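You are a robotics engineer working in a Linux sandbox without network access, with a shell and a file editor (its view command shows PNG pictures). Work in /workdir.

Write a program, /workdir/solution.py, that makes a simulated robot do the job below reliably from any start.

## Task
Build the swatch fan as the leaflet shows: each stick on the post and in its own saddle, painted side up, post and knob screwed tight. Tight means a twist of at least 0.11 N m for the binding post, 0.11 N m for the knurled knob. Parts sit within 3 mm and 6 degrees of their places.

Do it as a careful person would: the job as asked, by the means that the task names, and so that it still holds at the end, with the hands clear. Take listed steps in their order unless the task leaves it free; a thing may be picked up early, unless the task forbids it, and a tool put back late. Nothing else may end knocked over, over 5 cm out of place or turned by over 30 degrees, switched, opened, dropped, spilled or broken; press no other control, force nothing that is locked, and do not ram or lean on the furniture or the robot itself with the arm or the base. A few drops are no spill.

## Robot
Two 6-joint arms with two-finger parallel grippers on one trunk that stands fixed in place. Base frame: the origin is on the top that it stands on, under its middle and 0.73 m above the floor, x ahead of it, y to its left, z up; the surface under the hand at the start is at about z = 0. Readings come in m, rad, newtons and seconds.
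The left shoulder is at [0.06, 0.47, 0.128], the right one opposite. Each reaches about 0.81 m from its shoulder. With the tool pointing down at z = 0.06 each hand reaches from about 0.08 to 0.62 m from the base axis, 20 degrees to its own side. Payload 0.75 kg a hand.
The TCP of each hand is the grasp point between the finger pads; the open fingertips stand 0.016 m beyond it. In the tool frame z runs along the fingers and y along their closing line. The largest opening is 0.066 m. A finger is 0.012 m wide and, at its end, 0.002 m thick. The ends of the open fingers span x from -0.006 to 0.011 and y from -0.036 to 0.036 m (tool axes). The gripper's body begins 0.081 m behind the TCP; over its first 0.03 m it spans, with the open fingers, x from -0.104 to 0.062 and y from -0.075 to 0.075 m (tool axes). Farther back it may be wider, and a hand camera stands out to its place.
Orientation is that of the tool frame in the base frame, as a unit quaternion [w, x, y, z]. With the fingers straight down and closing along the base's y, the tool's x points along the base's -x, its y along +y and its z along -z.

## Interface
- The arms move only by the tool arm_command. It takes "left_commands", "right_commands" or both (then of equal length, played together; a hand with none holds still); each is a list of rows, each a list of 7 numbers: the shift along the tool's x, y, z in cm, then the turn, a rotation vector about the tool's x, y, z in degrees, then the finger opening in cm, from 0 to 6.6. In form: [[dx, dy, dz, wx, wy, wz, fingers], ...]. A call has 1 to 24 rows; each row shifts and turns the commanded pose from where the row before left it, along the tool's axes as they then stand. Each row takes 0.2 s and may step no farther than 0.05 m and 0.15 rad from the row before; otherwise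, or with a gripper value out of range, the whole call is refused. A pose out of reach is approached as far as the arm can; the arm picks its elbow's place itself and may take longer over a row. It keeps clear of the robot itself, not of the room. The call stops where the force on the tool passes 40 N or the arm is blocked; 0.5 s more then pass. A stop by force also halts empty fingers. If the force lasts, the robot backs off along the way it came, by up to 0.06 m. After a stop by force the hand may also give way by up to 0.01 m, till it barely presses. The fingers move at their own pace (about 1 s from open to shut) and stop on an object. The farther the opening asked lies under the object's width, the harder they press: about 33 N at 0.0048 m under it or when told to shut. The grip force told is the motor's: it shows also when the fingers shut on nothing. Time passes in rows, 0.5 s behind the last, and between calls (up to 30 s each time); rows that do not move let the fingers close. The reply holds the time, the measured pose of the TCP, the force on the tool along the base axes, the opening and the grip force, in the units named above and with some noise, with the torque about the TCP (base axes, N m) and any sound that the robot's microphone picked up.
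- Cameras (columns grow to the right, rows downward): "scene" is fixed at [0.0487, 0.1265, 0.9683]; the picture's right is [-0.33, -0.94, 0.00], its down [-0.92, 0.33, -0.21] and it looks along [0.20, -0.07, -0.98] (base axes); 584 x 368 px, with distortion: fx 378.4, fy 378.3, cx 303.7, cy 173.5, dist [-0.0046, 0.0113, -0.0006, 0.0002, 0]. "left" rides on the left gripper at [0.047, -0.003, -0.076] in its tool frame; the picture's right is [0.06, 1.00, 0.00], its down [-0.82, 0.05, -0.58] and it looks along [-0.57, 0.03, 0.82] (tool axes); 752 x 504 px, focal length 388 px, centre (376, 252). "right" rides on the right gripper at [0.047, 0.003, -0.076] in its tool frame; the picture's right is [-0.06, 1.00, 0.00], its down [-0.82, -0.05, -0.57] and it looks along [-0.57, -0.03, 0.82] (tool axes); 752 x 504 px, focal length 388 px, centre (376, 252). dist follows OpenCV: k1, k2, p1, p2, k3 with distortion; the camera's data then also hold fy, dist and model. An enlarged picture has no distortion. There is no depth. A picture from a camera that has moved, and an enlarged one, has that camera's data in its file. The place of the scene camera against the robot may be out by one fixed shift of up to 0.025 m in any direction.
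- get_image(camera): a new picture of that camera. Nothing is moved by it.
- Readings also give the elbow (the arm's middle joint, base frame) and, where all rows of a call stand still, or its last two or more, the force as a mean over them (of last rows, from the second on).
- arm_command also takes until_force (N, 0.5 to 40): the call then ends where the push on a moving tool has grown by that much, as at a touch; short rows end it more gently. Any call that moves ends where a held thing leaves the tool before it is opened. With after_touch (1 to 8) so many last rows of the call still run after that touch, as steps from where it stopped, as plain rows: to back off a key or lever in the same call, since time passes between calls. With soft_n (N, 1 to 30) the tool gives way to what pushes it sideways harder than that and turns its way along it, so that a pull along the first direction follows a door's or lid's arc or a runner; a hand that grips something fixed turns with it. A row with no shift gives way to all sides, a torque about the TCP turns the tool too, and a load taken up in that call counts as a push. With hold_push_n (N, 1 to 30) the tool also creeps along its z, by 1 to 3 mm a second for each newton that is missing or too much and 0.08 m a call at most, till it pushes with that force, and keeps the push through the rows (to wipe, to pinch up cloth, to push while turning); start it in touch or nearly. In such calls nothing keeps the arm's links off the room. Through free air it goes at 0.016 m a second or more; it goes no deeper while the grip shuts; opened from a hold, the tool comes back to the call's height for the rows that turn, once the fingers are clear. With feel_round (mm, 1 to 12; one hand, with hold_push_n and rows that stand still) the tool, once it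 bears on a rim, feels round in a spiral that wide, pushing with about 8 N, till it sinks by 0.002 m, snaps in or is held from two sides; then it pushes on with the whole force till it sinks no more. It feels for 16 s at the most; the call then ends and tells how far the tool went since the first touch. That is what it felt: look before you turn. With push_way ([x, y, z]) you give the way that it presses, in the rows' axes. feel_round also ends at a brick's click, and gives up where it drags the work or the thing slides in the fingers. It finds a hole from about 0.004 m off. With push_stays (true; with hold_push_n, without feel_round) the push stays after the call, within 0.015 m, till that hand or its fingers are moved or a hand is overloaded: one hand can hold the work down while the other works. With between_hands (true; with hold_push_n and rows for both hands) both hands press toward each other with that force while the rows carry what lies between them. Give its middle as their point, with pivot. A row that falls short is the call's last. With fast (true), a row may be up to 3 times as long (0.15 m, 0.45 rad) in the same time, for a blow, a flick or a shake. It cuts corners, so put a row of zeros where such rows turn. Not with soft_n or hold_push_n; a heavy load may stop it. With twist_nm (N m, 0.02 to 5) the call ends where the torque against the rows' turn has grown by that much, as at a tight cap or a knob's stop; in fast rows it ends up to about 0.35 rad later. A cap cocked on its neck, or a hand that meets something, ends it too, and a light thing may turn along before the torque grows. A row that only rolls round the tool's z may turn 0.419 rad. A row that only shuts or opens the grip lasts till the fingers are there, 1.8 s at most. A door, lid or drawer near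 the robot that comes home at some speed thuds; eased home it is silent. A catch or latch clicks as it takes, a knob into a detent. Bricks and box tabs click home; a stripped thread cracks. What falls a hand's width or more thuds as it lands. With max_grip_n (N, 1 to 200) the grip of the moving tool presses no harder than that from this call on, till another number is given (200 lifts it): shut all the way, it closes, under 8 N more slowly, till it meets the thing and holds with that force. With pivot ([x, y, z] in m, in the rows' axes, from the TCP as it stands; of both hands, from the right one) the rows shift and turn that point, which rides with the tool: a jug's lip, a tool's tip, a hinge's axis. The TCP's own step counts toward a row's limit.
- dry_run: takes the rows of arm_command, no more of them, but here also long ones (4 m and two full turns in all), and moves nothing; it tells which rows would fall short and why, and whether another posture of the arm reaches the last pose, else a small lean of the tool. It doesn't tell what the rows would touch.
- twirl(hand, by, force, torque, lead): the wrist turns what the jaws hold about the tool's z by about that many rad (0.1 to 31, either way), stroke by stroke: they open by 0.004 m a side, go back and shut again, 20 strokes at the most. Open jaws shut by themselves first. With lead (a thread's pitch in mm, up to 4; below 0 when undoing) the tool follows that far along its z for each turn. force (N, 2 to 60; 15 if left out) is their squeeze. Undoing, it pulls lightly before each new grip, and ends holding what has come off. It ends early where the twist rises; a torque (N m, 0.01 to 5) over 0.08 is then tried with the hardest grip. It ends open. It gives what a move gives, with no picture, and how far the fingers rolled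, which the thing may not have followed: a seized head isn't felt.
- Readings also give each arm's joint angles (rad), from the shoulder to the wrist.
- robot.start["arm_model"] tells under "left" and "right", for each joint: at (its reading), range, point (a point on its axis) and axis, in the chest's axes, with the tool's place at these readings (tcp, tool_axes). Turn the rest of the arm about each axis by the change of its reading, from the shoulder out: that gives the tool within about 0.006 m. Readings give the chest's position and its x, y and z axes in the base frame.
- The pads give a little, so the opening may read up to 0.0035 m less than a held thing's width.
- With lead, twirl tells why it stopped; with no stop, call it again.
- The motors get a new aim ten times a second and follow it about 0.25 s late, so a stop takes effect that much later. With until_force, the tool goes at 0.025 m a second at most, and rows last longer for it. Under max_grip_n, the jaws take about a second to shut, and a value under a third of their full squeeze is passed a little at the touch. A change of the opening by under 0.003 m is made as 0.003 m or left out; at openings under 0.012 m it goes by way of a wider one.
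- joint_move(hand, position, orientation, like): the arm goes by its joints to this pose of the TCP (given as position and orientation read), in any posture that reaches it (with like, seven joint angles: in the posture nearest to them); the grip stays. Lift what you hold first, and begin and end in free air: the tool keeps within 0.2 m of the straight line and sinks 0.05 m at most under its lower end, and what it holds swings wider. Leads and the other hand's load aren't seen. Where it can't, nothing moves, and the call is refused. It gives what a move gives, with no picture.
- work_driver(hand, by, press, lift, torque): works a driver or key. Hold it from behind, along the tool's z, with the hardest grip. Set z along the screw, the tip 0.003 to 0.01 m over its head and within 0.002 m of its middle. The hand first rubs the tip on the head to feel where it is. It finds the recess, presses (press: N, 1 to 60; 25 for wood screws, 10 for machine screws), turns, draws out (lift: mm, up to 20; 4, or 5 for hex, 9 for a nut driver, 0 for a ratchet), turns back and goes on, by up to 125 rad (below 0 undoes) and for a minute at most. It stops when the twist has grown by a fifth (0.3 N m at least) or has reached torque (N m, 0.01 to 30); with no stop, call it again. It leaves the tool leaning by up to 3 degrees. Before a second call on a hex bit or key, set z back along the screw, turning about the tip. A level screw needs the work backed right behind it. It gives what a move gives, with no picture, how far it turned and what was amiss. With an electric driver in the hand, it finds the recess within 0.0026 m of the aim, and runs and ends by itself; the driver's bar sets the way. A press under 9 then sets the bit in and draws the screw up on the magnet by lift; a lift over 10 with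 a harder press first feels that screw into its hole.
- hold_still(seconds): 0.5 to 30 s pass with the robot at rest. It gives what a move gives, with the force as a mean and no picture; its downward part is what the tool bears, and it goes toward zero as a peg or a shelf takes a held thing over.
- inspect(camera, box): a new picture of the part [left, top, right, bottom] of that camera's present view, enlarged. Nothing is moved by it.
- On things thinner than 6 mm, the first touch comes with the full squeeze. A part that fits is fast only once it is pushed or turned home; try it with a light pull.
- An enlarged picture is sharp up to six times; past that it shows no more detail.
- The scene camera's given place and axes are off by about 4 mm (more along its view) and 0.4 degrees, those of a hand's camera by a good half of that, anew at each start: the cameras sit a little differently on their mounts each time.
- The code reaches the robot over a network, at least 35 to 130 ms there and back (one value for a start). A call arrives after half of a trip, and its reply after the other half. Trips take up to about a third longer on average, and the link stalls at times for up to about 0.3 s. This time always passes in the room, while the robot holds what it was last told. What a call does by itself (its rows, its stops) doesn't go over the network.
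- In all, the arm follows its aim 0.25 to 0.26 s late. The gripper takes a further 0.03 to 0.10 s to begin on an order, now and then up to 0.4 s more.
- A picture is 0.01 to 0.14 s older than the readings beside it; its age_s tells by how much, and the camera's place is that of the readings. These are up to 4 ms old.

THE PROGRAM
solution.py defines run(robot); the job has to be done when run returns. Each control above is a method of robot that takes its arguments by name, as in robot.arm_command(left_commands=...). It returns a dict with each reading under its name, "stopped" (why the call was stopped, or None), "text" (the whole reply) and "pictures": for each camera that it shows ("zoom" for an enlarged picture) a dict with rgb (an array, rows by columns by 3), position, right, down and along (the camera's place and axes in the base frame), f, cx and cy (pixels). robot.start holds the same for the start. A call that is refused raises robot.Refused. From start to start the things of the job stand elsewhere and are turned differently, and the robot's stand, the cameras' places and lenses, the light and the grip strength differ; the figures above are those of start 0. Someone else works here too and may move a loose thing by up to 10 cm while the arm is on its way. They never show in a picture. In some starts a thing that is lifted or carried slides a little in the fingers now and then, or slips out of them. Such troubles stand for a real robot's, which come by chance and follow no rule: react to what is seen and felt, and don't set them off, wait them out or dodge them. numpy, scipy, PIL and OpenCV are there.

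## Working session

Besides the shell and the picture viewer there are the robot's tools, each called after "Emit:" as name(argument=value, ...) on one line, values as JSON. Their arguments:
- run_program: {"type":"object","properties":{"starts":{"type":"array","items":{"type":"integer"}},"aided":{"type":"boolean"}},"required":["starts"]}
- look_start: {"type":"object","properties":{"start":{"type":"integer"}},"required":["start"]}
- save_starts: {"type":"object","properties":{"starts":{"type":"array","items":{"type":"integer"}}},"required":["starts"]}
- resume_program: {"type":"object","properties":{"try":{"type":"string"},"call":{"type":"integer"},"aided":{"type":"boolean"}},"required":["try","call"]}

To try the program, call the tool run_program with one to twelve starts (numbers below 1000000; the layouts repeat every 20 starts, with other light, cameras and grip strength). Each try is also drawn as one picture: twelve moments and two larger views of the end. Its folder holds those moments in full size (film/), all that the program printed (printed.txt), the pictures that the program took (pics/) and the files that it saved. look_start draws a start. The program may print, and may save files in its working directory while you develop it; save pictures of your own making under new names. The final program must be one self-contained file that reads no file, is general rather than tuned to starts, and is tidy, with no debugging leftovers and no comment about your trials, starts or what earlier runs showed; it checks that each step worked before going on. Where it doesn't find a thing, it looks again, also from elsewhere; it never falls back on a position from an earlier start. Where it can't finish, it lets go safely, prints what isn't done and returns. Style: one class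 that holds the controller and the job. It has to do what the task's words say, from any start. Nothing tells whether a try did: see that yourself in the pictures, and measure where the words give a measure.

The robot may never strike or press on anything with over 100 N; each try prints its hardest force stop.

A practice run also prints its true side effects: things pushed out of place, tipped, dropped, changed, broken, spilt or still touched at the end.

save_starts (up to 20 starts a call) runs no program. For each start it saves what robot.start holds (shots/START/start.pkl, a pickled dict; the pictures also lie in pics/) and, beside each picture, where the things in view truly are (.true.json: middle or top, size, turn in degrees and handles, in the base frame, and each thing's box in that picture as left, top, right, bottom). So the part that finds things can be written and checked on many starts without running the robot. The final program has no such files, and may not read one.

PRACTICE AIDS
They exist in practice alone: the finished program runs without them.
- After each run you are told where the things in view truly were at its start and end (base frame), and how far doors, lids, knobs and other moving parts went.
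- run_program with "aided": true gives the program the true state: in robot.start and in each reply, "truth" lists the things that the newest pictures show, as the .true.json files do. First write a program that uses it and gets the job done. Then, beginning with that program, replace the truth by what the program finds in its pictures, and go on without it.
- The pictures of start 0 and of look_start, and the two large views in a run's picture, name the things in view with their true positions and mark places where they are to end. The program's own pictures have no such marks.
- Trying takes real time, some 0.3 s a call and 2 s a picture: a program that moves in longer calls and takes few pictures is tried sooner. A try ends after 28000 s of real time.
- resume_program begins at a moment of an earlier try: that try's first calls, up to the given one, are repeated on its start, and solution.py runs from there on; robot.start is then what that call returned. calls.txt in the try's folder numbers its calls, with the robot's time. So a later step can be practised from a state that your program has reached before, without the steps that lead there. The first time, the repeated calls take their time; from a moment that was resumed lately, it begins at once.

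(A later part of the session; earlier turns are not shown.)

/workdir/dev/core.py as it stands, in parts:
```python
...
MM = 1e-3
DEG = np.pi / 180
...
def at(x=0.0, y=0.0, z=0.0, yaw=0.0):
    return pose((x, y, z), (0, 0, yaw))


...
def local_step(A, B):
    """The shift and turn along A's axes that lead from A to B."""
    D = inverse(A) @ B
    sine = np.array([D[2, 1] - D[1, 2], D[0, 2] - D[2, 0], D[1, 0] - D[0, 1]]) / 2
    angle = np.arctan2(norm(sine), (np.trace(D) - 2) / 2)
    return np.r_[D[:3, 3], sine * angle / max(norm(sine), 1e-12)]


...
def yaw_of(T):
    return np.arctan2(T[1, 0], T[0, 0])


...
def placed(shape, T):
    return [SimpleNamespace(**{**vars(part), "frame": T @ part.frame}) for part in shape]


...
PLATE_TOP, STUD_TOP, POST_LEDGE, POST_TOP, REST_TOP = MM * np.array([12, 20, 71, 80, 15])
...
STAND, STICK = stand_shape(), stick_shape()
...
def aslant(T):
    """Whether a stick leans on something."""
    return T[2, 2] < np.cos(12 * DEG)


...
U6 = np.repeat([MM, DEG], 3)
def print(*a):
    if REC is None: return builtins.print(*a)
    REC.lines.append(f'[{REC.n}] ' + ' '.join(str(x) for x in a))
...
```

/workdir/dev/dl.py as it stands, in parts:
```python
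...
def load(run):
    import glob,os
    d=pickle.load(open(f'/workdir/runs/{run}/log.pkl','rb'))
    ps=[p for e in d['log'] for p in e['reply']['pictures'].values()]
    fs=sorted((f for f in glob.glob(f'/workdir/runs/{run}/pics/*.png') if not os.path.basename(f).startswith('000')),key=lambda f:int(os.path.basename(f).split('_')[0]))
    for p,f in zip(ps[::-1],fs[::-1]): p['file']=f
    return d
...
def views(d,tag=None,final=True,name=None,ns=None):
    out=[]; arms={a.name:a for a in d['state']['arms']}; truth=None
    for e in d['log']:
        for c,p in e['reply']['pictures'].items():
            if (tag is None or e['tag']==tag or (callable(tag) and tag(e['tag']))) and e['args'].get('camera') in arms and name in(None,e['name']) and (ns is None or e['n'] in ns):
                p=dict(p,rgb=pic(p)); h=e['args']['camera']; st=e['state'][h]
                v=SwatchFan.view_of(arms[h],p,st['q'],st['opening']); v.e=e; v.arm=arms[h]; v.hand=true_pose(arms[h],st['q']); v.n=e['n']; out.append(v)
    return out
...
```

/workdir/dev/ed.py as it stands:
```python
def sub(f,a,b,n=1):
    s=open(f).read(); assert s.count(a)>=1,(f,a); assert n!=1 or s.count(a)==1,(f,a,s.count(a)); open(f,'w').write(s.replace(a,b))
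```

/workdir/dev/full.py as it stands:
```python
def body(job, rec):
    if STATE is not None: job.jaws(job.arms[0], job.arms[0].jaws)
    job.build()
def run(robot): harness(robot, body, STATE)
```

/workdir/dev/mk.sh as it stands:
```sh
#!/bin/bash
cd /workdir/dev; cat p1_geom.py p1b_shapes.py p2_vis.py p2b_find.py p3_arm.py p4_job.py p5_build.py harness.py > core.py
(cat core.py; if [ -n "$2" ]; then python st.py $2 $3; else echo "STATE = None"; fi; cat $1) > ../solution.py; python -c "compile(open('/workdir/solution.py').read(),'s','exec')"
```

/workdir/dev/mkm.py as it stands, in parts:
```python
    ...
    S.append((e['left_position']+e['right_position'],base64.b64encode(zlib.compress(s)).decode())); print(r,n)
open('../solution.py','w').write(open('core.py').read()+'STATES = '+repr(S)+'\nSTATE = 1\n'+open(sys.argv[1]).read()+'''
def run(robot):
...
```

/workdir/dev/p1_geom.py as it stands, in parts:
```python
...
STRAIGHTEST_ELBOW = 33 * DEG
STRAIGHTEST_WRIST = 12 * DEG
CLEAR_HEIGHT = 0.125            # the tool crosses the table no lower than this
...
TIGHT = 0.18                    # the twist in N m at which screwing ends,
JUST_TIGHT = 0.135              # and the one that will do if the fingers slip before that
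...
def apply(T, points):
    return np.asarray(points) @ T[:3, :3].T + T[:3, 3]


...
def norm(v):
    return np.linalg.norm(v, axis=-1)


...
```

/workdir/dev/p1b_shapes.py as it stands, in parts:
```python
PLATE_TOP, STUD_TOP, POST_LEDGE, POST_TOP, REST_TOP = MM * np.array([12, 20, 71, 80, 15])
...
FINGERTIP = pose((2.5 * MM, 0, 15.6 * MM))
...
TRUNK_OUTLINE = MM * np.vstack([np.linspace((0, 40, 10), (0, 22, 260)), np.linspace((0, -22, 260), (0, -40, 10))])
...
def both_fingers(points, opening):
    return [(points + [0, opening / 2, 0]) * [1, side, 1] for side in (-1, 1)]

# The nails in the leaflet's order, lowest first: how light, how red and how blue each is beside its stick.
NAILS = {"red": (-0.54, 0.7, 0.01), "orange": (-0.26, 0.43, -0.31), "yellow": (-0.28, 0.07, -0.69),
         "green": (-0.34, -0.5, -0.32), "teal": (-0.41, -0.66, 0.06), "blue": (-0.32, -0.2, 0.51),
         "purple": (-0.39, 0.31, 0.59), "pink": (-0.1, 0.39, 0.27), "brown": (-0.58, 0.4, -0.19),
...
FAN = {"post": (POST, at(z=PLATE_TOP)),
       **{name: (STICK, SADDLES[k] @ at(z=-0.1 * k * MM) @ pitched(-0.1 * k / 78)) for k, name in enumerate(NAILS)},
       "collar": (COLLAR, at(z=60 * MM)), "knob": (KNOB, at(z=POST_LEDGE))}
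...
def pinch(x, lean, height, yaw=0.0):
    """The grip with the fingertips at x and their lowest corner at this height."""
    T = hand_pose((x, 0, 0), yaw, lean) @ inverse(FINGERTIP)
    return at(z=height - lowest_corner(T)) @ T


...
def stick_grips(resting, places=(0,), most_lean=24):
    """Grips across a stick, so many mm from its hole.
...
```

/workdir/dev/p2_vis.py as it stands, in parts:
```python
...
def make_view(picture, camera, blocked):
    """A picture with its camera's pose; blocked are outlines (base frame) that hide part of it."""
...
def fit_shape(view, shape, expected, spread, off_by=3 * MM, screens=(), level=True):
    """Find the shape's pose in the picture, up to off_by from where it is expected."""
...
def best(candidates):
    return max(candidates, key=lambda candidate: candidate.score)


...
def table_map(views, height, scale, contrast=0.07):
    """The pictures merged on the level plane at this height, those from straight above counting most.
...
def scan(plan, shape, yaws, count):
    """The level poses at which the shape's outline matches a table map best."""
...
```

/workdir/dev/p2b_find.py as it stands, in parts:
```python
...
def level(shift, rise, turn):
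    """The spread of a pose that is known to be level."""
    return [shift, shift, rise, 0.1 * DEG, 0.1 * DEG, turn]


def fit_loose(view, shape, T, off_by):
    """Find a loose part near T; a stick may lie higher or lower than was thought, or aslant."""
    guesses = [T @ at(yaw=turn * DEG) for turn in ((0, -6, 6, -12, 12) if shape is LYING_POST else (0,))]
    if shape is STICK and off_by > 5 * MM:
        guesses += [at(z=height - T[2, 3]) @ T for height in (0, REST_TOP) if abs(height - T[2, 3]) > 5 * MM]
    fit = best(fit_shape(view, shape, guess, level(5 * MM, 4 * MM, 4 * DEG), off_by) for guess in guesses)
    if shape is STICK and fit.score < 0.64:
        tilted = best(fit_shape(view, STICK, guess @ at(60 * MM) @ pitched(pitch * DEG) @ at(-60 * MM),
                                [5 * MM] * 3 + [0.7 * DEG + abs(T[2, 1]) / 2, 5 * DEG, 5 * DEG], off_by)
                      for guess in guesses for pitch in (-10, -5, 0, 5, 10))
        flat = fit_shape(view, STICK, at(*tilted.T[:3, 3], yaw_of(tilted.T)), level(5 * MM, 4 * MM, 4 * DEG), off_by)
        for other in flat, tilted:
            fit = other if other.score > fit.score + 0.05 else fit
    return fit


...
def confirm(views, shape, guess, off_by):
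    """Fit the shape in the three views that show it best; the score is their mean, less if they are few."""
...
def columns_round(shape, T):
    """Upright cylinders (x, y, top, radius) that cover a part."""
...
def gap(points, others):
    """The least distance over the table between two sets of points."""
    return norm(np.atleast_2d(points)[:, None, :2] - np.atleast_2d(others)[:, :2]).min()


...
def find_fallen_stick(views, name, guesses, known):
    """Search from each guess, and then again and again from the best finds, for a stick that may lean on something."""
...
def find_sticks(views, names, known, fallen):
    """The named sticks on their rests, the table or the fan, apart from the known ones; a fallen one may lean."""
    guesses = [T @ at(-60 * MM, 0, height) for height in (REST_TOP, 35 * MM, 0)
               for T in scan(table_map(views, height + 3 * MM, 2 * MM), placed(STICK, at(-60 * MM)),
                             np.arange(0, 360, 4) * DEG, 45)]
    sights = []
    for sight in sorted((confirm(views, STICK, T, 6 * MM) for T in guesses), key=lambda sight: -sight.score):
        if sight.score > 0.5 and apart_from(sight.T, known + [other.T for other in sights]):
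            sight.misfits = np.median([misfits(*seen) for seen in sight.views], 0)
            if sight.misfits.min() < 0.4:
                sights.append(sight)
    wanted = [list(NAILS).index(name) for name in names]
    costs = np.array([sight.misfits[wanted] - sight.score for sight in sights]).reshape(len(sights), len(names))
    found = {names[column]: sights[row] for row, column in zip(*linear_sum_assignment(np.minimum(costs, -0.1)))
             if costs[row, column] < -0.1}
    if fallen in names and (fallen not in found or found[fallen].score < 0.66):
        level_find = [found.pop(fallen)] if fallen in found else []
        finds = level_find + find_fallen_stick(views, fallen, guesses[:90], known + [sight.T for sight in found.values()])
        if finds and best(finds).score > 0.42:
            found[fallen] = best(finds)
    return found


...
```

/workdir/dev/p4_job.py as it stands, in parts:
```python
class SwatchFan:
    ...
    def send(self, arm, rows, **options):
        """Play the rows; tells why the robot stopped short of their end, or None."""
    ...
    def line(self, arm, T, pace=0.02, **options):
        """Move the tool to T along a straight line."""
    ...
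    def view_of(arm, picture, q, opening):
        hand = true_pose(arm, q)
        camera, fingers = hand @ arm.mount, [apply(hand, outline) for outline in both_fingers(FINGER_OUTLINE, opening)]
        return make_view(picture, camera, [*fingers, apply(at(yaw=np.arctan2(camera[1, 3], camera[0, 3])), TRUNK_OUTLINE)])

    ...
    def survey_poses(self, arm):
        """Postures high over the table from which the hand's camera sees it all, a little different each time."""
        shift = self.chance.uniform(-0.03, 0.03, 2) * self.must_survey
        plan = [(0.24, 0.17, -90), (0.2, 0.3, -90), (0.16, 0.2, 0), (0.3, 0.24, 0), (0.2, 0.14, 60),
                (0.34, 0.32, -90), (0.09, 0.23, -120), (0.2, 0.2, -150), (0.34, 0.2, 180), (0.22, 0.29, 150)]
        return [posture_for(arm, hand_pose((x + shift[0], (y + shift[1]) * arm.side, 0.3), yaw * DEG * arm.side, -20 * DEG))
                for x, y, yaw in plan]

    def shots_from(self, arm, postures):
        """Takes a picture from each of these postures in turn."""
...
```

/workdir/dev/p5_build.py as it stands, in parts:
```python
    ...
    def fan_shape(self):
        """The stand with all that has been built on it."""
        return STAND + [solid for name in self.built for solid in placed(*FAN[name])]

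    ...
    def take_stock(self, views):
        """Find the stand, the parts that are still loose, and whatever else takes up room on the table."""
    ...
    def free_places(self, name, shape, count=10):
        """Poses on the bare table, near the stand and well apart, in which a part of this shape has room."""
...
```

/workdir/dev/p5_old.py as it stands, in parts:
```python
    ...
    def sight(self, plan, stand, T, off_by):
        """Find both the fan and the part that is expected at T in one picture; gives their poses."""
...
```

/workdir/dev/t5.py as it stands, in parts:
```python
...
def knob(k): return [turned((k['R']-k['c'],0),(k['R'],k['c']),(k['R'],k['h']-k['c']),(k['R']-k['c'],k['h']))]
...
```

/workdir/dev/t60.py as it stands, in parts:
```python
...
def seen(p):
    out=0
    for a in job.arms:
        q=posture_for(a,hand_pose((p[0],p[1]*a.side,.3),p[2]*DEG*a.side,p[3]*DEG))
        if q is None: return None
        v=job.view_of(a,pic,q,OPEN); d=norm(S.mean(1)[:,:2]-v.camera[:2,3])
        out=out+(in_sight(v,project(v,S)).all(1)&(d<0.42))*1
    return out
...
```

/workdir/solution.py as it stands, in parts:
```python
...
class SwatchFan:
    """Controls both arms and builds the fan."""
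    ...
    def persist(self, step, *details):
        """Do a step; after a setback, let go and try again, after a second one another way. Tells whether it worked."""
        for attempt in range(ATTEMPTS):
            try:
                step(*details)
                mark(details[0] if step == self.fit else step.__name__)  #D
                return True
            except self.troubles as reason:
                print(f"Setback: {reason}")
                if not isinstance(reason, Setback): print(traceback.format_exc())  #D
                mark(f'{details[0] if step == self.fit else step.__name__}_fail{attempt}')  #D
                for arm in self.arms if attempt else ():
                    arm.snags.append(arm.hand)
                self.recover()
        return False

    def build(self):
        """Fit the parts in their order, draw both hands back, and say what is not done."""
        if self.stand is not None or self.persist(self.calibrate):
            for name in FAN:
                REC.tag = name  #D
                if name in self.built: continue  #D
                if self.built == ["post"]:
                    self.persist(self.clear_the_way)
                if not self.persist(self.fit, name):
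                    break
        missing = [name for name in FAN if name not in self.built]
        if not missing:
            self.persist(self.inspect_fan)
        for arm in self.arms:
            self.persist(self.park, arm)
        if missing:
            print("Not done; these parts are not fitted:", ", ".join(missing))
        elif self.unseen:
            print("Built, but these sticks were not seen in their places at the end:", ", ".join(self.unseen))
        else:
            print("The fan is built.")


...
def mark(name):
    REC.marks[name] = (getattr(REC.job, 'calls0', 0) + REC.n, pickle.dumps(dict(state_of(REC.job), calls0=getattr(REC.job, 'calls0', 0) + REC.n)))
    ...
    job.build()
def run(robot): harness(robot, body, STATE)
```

```bash
cd /workdir/dev; python - <<'E'
from ed import sub
sub('p2b_find.py','''for height in (REST_TOP, 35 * MM, 0)
               for T in scan(table_map(views, height + 3 * MM, 2 * MM), placed(STICK, at(-60 * MM)),''','''for height, contrast in ((REST_TOP, 0.07), (35 * MM, 0.07), (0, 0.018))
               for T in scan(table_map(views, height + 3 * MM, 2 * MM, contrast), placed(STICK, at(-60 * MM)),''')
sub('p2b_find.py','''a stick may lie higher or lower than was thought, or aslant."""''','''a stick may lie higher or lower than was thought, turned, or aslant."""''')
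sub('p2b_find.py','''        flat = fit_shape(view, STICK, at(*tilted.T[:3, 3], yaw_of(tilted.T)), level(5 * MM, 4 * MM, 4 * DEG), off_by)
''','''        flat = best(fit_shape(view, STICK, at(*tilted.T[:3, 3], yaw_of(tilted.T) + turn * DEG), spread, off_by)
                    for turn in range(-24, 25, 8))
''')
sub('p2b_find.py','''    fit = best(fit_shape(view, shape, guess, level(5 * MM, 4 * MM, 4 * DEG), off_by) for guess in guesses)
''','''    spread = level(5 * MM, 4 * MM, 4 * DEG)
    fit = best(fit_shape(view, shape, guess, spread, off_by) for guess in guesses)
''')
E
./mk.sh full.py; cat > t75.py <<'E'
from dl import *
d=load('050_start510')
for v in views(d,ns=[376,378]):
    T=v.e['fits'][0][1]; f=fit_loose(v,STICK,T,12*MM); builtins.print(f.score,local_step(T,f.T)/U6)
E
python t75.py; cat t58.py; timeout 500 python t58.py 0 3 7 12 17
```

```text
0.7632936084979678 [  0.1    0.04  -0.87   0.     0.   -18.97]
0.7530978697310244 [ -0.04  -0.01   0.61   0.     0.   -16.92]
from dl import *
import core, glob, os
from core import builtins
core.print=lambda *a:None
runs={}
for r in sorted(glob.glob('/workdir/runs/03[23]_start*')): runs[int(r.split('start')[1])%20]=os.path.basename(r)
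for s in map(int,sys.argv[1].split(',')):
    d=load(runs[s]); n0=d['marks']['calibrate'][0]; job=job_from(pickle.loads(d['marks']['calibrate'][1])); old=dict(job.loose); job.loose={}
    ns=[e['n'] for e in d['log'][:n0] if e['name']=='get_image']; vs=views(d,ns=ns)
    job.leaflets=find_leaflets(vs); job.take_stock([v for v in vs if v.camera[2,3]>0.33])
    feas=[[posture_for(a,hand_pose((x,y*a.side,.3),w*DEG*a.side,-20*DEG)) is not None for x,y,w in[(0.28,0.04,-90),(0.09,0.23,-120),(0.22,.29,150),(.2,.14,60)]] for a in job.arms]
    builtins.print(s,len(job.loose),'missing',set(FAN)-set(job.loose),'diff',{n:round(norm(p.T[:2,3]-old[n].T[:2,3])*1e3) for n,p in job.loose.items() if n in old and norm(p.T[:2,3]-old[n].T[:2,3])>0.004},{n:round(float(job.loose[n].score),2) for n in('post','collar','knob') if n in job.loose},len(job.leaflets),len(job.clutter),np.array(feas,int).ravel(),flush=True)
    pickle.dump(state_of(job),open(f'/workdir/tmp/job{s}.pkl','wb'))
0 15 missing set() diff {'orange': 8} {'post': 0.58, 'collar': 0.66, 'knob': 0.64} 300 535 [0 1 1 1 0 1 1 1]
```

```bash
cd /workdir/dev; cat > head.txt <<'E'
"""Builds the swatch fan: binding post, twelve sticks, spacer collar and knurled knob.

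The hand cameras do all the finding, by fitting the parts' known outlines to the pictures. The arms' readings are
first calibrated on the stand. Each part is then lined up by sight, eased over the post, and checked in its place;
after a setback the table is searched anew and the step is tried again.
"""
E
cat > final.py <<'E'
import re, ast
parts = 'p1_geom p1b_shapes p2_vis p2b_find p3_arm p4_job p5_build'.split()
src = open('head.txt').read() + ''.join(open(p + '.py').read() for p in parts)
src = '\n'.join(l for l in src.split('\n') if not l.rstrip().endswith('#D'))
src = src.replace('if self.stand is not None or self.persist(self.calibrate):', 'if self.persist(self.calibrate):')
src = src.rstrip('\n') + '\n\n\ndef run(robot):\n    SwatchFan(robot).build()\n'
src = re.sub(r'\n{4,}', '\n\n\n', src)
open('../solution.py', 'w').write(src)
tree = ast.parse(src)
for w in 'REC', 'U6', 'traceback', 'mark(', '#D', 'truth', 'open(':
    if w in src: print('LEFT', w)
words = re.findall(r'[A-Za-z_]\w*', src)
for n in ast.walk(tree):
    name = n.name if isinstance(n, (ast.FunctionDef, ast.ClassDef)) else n.id if isinstance(n, ast.Name) else n.attr if isinstance(n, ast.Attribute) and isinstance(n.ctx, ast.Store) else n.arg if isinstance(n, ast.arg) else None
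    if name and words.count(name) < 2: print('once', name, n.lineno)
L = src.split('\n'); print(len(L), 'lines; over 120:', sum(len(l) > 120 for l in L), 'max', max(map(len, L)))
E
python final.py; python -m pyflakes ../solution.py 2>&1 | head; python -m pycodestyle --version; awk 'length>120{print FILENAME":"FNR": "length}' ../solution.py | wc -l
```

```text
once run 1824
once RuntimeError 33
once __init__ 901
once ValueError 903
once LookupError 903
once dict 1389
1826 lines; over 120: 26 max 140
python3.13: No module named pyflakes
26
python3.13: No module named pycodestyle
```

```bash
cd /workdir/dev; for f in p1_geom p1b_shapes p2_vis p2b_find p3_arm p4_job p5_build; do awk 'length>120 && !/#D$/{print FILENAME":"FNR": "$0}' $f.py; done
```

```text
p1b_shapes.py:108:             drawback, grip = (lean / 6) ** 2, pinch((x + 2 * np.sign(lean) * np.cos(yaw)) * MM, lean * DEG, 0.2 * MM, yaw)
p2b_find.py:168:         finds = level_find + find_fallen_stick(views, fallen, guesses[:90], known + [sight.T for sight in found.values()])
p2b_find.py:175:     """The named ones of post, collar and knob, away from the taken points; a fallen one may be on its rim or the plate."""
p2b_find.py:203:             seen.append((view.camera[:3, 3], rays @ view.camera[:3, :3].T / norm(rays)[:, None], looks / norm(looks)[:, None]))
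p3_arm.py:100:     """The gap between a hand at T, with the spheres of its load, and the table or the nearest column (x, y, top, radius)."""
p4_job.py:174:         return self.send(arm, [[0, 0, advance * 100 / count, 0, 0, angle / count / DEG, arm.jaws * 100]] * count, **options)
p4_job.py:191:         return make_view(picture, camera, [*fingers, apply(at(yaw=np.arctan2(camera[1, 3], camera[0, 3])), TRUNK_OUTLINE)])
p4_job.py:211:         return [posture_for(arm, hand_pose((x + shift[0], (y + shift[1]) * arm.side, 0.3), yaw * DEG * arm.side, -20 * DEG))
p4_job.py:260:         for yaw, height, lean, roll in np.random.default_rng(0).uniform((-125, 0.13, -20, -12), (125, 0.19, 28, 12), (150, 4)):
p4_job.py:266:             if norm(hand[:, :2]).min() > 0.16 and hand[:, 0].max() < middle[0] + 0.06 and norm(T[:3, 3] - middle) < 0.26:
p5_build.py:13:         columns += [(*apply(self.stand, (x, y, PLATE_TOP)), r) for x, y, r in ((0.02, 0, 0.05), (0, 0.06, 0.028), (0, -0.06, 0.028))]
p5_build.py:28:             sight = max([sight] + [confirm(views, self.fan_shape(), T, 15 * MM) for T in guesses], key=lambda s: s.score)
p5_build.py:54:         self.clutter = [(*spot, 0.12, 0) for spot in crowded if (norm(spot - known[:, :2]) - known[:, 3]).min() > 28 * MM]
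p5_build.py:59:             self.take_stock([self.view_of(*shot) for arm in self.arms for shot in self.shots_from(arm, self.survey_poses(arm))])
p5_build.py:73:         ease = np.array([raised[2] - STRAIGHTEST_ELBOW, q[4] - STRAIGHTEST_WRIST, *np.minimum(q - arm.limits[:, 0], arm.limits[:, 1] - q)])
p5_build.py:74:         strain = np.maximum(12 - ease / DEG, 0).sum() + 0.5 * abs(q[5]) + 2 * max(165 - gap(T[:3, 3], arm.points[0]) / MM, 0)
p5_build.py:97:                         vars(plan).update(merit=taking + putting - drawback, arm=arm, grip=grip, source=source, place=place,
p5_build.py:150:             grips = [(abs(lean) / 10, pinch(38 * MM, lean * DEG, 0.8 * MM, yaw)) for lean in (0, -20, 20, -35, 35) for yaw in (0, np.pi)]
p5_build.py:154:                 grips = [(drawback + 10, grip) for drawback, grip in grips] + stick_grips(True, (0, 30, 55, 75, 109), 36)
p5_build.py:158:             plan = self.plan(name, grips, self.free_places(name, part.shape, 16) if anywhere else places, squeeze=squeeze * MM)
p5_build.py:206:             self.ledges += [(*apply(arm.hand, tip)[:2], 4 * MM, 4 * MM) for tip in both_fingers(FINGERTIP[:3, 3], plan.opening)]
p5_build.py:331:             return fit_shape(view, self.fan_shape(), guess @ at(yaw=turn * DEG), [4 * MM] * 3 + [0.4 * DEG] * 2 + [2 * DEG], reach, screens)
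p5_build.py:342:         """Find both the held part and the fan in one picture; gives the part's offset from the line it is to go down."""
p5_build.py:450:                 if len(twists) >= 3 and np.mean(twists[-3:]) > TIGHT or len(twists) == 16 and np.mean(twists[-8:]) > JUST_TIGHT:
p5_build.py:504:         fan = np.array([column for other in earlier for column in columns_round(FAN[other][0], self.stand @ FAN[other][1])])
p5_build.py:581:                 self.line(plan.arm, at(z=max(0, CLEAR_HEIGHT - 0.015 - plan.arm.hand[2, 3])) @ plan.arm.hand, pace=0.005)
```

```bash
cd /workdir/dev; mkdir -p bak8; cp p1_geom.py p1b_shapes.py p2_vis.py p2b_find.py p3_arm.py p4_job.py p5_build.py bak8/; python - <<'E'
from ed import sub
g='p1b_shapes.py'
sub(g,'''            drawback, grip = (lean / 6) ** 2, pinch((x + 2 * np.sign(lean) * np.cos(yaw)) * MM, lean * DEG, 0.2 * MM, yaw)
''','''            corner = 2 * np.sign(lean) * np.cos(yaw)
            drawback, grip = (lean / 6) ** 2, pinch((x + corner) * MM, lean * DEG, 0.2 * MM, yaw)
''')
f='p2b_find.py'
sub(f,'''        level_find = [found.pop(fallen)] if fallen in found else []
        finds = level_find + find_fallen_stick(views, fallen, guesses[:90], known + [sight.T for sight in found.values()])
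''','''        finds = [found.pop(fallen)] if fallen in found else []
        finds += find_fallen_stick(views, fallen, guesses[:90], known + [sight.T for sight in found.values()])
''')
sub(f,'''"""The named ones of post, collar and knob, away from the taken points; a fallen one may be on its rim or the plate."""''','''"""Post, collar and knob, if named, away from the taken points; a fallen one may be on its rim or on the plate."""''')
sub(f,'''            seen.append((view.camera[:3, 3], rays @ view.camera[:3, :3].T / norm(rays)[:, None], looks / norm(looks)[:, None]))
''','''            rays = rays @ view.camera[:3, :3].T / norm(rays)[:, None]
            seen.append((view.camera[:3, 3], rays, looks / norm(looks)[:, None]))
''')
sub('p3_arm.py','''"""The gap between a hand at T, with the spheres of its load, and the table or the nearest column (x, y, top, radius)."""''','''"""The gap from a hand at T, with its load's spheres, to the table or the nearest column (x, y, top, radius)."""''')
f='p4_job.py'
sub(f,'''        return self.send(arm, [[0, 0, advance * 100 / count, 0, 0, angle / count / DEG, arm.jaws * 100]] * count, **options)
''','''        row = [0, 0, advance * 100 / count, 0, 0, angle / count / DEG, arm.jaws * 100]
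        return self.send(arm, [row] * count, **options)
''')
sub(f,'''        return make_view(picture, camera, [*fingers, apply(at(yaw=np.arctan2(camera[1, 3], camera[0, 3])), TRUNK_OUTLINE)])
''','''        trunk = apply(at(yaw=np.arctan2(camera[1, 3], camera[0, 3])), TRUNK_OUTLINE)
        return make_view(picture, camera, [*fingers, trunk])
''')
sub(f,'shift = self.chance.uniform(-0.03, 0.03, 2) * self.must_survey','dx, dy = self.chance.uniform(-0.03, 0.03, 2) * self.must_survey')
sub(f,'(x + shift[0], (y + shift[1]) * arm.side, 0.3)','(x + dx, (y + dy) * arm.side, 0.3)')
sub(f,'''        for yaw, height, lean, roll in np.random.default_rng(0).uniform((-125, 0.13, -20, -12), (125, 0.19, 28, 12), (150, 4)):
''','''        angles = np.random.default_rng(0).uniform((-125, 0.13, -20, -12), (125, 0.19, 28, 12), (150, 4))
        for yaw, height, lean, roll in angles:
''')
sub(f,'''            if norm(hand[:, :2]).min() > 0.16 and hand[:, 0].max() < middle[0] + 0.06 and norm(T[:3, 3] - middle) < 0.26:
''','''            clear = norm(hand[:, :2]).min() > 0.16 and hand[:, 0].max() < middle[0] + 0.06
            if clear and norm(T[:3, 3] - middle) < 0.26:
''')
f='p5_build.py'
sub(f,'''        columns += [(*apply(self.stand, (x, y, PLATE_TOP)), r) for x, y, r in ((0.02, 0, 0.05), (0, 0.06, 0.028), (0, -0.06, 0.028))]
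''','''        columns += [(*apply(self.stand, (x, y, PLATE_TOP)), radius)
                    for x, y, radius in ((0.02, 0, 0.05), (0, 0.06, 0.028), (0, -0.06, 0.028))]
''')
sub(f,'sight = max([sight] + [confirm(views, self.fan_shape(), T, 15 * MM) for T in guesses], key=lambda s: s.score)','sight = best([sight] + [confirm(views, self.fan_shape(), T, 15 * MM) for T in guesses])')
sub(f,'''        self.clutter = [(*spot, 0.12, 0) for spot in crowded if (norm(spot - known[:, :2]) - known[:, 3]).min() > 28 * MM]
''','''        self.clutter = [(*spot, 0.12, 0) for spot in crowded
                        if (norm(spot - known[:, :2]) - known[:, 3]).min() > 28 * MM]
''')
sub(f,'''            self.take_stock([self.view_of(*shot) for arm in self.arms for shot in self.shots_from(arm, self.survey_poses(arm))])
''','''            self.take_stock([self.view_of(*shot) for arm in self.arms
                             for shot in self.shots_from(arm, self.survey_poses(arm))])
''')
sub(f,'''        ease = np.array([raised[2] - STRAIGHTEST_ELBOW, q[4] - STRAIGHTEST_WRIST, *np.minimum(q - arm.limits[:, 0], arm.limits[:, 1] - q)])
        strain = np.maximum(12 - ease / DEG, 0).sum() + 0.5 * abs(q[5]) + 2 * max(165 - gap(T[:3, 3], arm.points[0]) / MM, 0)
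''','''        ease = np.r_[raised[2] - STRAIGHTEST_ELBOW, q[4] - STRAIGHTEST_WRIST, abs(arm.limits - q[:, None]).min(1)]
        cramp = max(165 - gap(T[:3, 3], arm.points[0]) / MM, 0)
        strain = np.maximum(12 - ease / DEG, 0).sum() + 0.5 * abs(q[5]) + 2 * cramp
''')
sub(f,'''vars(plan).update(merit=taking + putting - drawback, arm=arm, grip=grip, source=source, place=place,
                                          width=width, opening=width + spare)''','''vars(plan).update(merit=taking + putting - drawback, arm=arm, grip=grip, source=source,
                                          place=place, width=width, opening=width + spare)''')
sub(f,'''            grips = [(abs(lean) / 10, pinch(38 * MM, lean * DEG, 0.8 * MM, yaw)) for lean in (0, -20, 20, -35, 35) for yaw in (0, np.pi)]
''','''            grips = [(abs(lean) / 10, pinch(38 * MM, lean * DEG, 0.8 * MM, yaw))
                     for lean in (0, -20, 20, -35, 35) for yaw in (0, np.pi)]
''')
sub(f,'''                grips = [(drawback + 10, grip) for drawback, grip in grips] + stick_grips(True, (0, 30, 55, 75, 109), 36)
''','''                grips = [(drawback + 10, grip) for drawback, grip in grips]
                grips += stick_grips(True, (0, 30, 55, 75, 109), 36)
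''')
sub(f,'''            plan = self.plan(name, grips, self.free_places(name, part.shape, 16) if anywhere else places, squeeze=squeeze * MM)
''','''            choice = self.free_places(name, part.shape, 16) if anywhere else places
            plan = self.plan(name, grips, choice, squeeze=squeeze * MM)
''')
sub(f,'''            self.ledges += [(*apply(arm.hand, tip)[:2], 4 * MM, 4 * MM) for tip in both_fingers(FINGERTIP[:3, 3], plan.opening)]
''','''            self.ledges += [(*apply(arm.hand, tip)[:2], 4 * MM, 4 * MM)
                            for tip in both_fingers(FINGERTIP[:3, 3], plan.opening)]
''')
sub(f,'''            return fit_shape(view, self.fan_shape(), guess @ at(yaw=turn * DEG), [4 * MM] * 3 + [0.4 * DEG] * 2 + [2 * DEG], reach, screens)
''','''            spread = [4 * MM] * 3 + [0.4 * DEG] * 2 + [2 * DEG]
            return fit_shape(view, self.fan_shape(), guess @ at(yaw=turn * DEG), spread, reach, screens)
''')
sub(f,'''"""Find both the held part and the fan in one picture; gives the part's offset from the line it is to go down."""''','''"""Find the held part and the fan in one picture; gives the part's offset from the line it is to go down."""''')
sub(f,'''                if len(twists) >= 3 and np.mean(twists[-3:]) > TIGHT or len(twists) == 16 and np.mean(twists[-8:]) > JUST_TIGHT:
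''','''                if (len(twists) >= 3 and np.mean(twists[-3:]) > TIGHT
                        or len(twists) == 16 and np.mean(twists[-8:]) > JUST_TIGHT):
''')
sub(f,'''        fan = np.array([column for other in earlier for column in columns_round(FAN[other][0], self.stand @ FAN[other][1])])
''','''        fan = np.array([column for other in earlier
                        for column in columns_round(FAN[other][0], self.stand @ FAN[other][1])])
''')
sub(f,'''                self.line(plan.arm, at(z=max(0, CLEAR_HEIGHT - 0.015 - plan.arm.hand[2, 3])) @ plan.arm.hand, pace=0.005)
''','''                lift = max(0, CLEAR_HEIGHT - 0.015 - plan.arm.hand[2, 3])
                self.line(plan.arm, at(z=lift) @ plan.arm.hand, pace=0.005)
''')
sub('p1b_shapes.py','''
# The nails in the leaflet's order''','''

# The nails in the leaflet's order''') if False else None
E
head -5 p1b_shapes.py; tail -5 p1_geom.py; python final.py; ./mk.sh full.py; grep -n "^def both_fingers" -A5 ../solution.py
```

```text
PLATE_TOP, STUD_TOP, POST_LEDGE, POST_TOP, REST_TOP = MM * np.array([12, 20, 71, 80, 15])
LEAFLET_TOP, LEAFLET_LEAN = 0.265, 0.53             # a leaflet leans back by this share of its height
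SADDLES = [at(z=(24 + 3.1 * k) * MM, yaw=(77 - 14 * k) * DEG) for k in range(12)]


def turned(*profile):
    """A round solid from its (radius, height) pairs."""
    return solid([(x, y, z) for radius, z in profile for x, y in circle(radius)])
once run 1842
once RuntimeError 33
once __init__ 903
once ValueError 905
once LookupError 905
once dict 1402
1844 lines; over 120: 0 max 120
201:def both_fingers(points, opening):
202-    return [(points + [0, opening / 2, 0]) * [1, side, 1] for side in (-1, 1)]
203-
204-# The nails in the leaflet's order, lowest first: how light, how red and how blue each is beside its stick.
205-NAILS = {"red": (-0.54, 0.7, 0.01), "orange": (-0.26, 0.43, -0.31), "yellow": (-0.28, 0.07, -0.69),
206-         "green": (-0.34, -0.5, -0.32), "teal": (-0.41, -0.66, 0.06), "blue": (-0.32, -0.2, 0.51),
```

```bash
cd /workdir/dev; python - <<'E'
from ed import sub
sub('p1b_shapes.py','''for side in (-1, 1)]

# The nails''','''for side in (-1, 1)]


# The nails''')
E
./mk.sh full.py; df -h /workdir | tail -1; du -sh /workdir/runs
```

```text
/dev/vda        252G   27G   55G  33% /
25G	/workdir/runs
```

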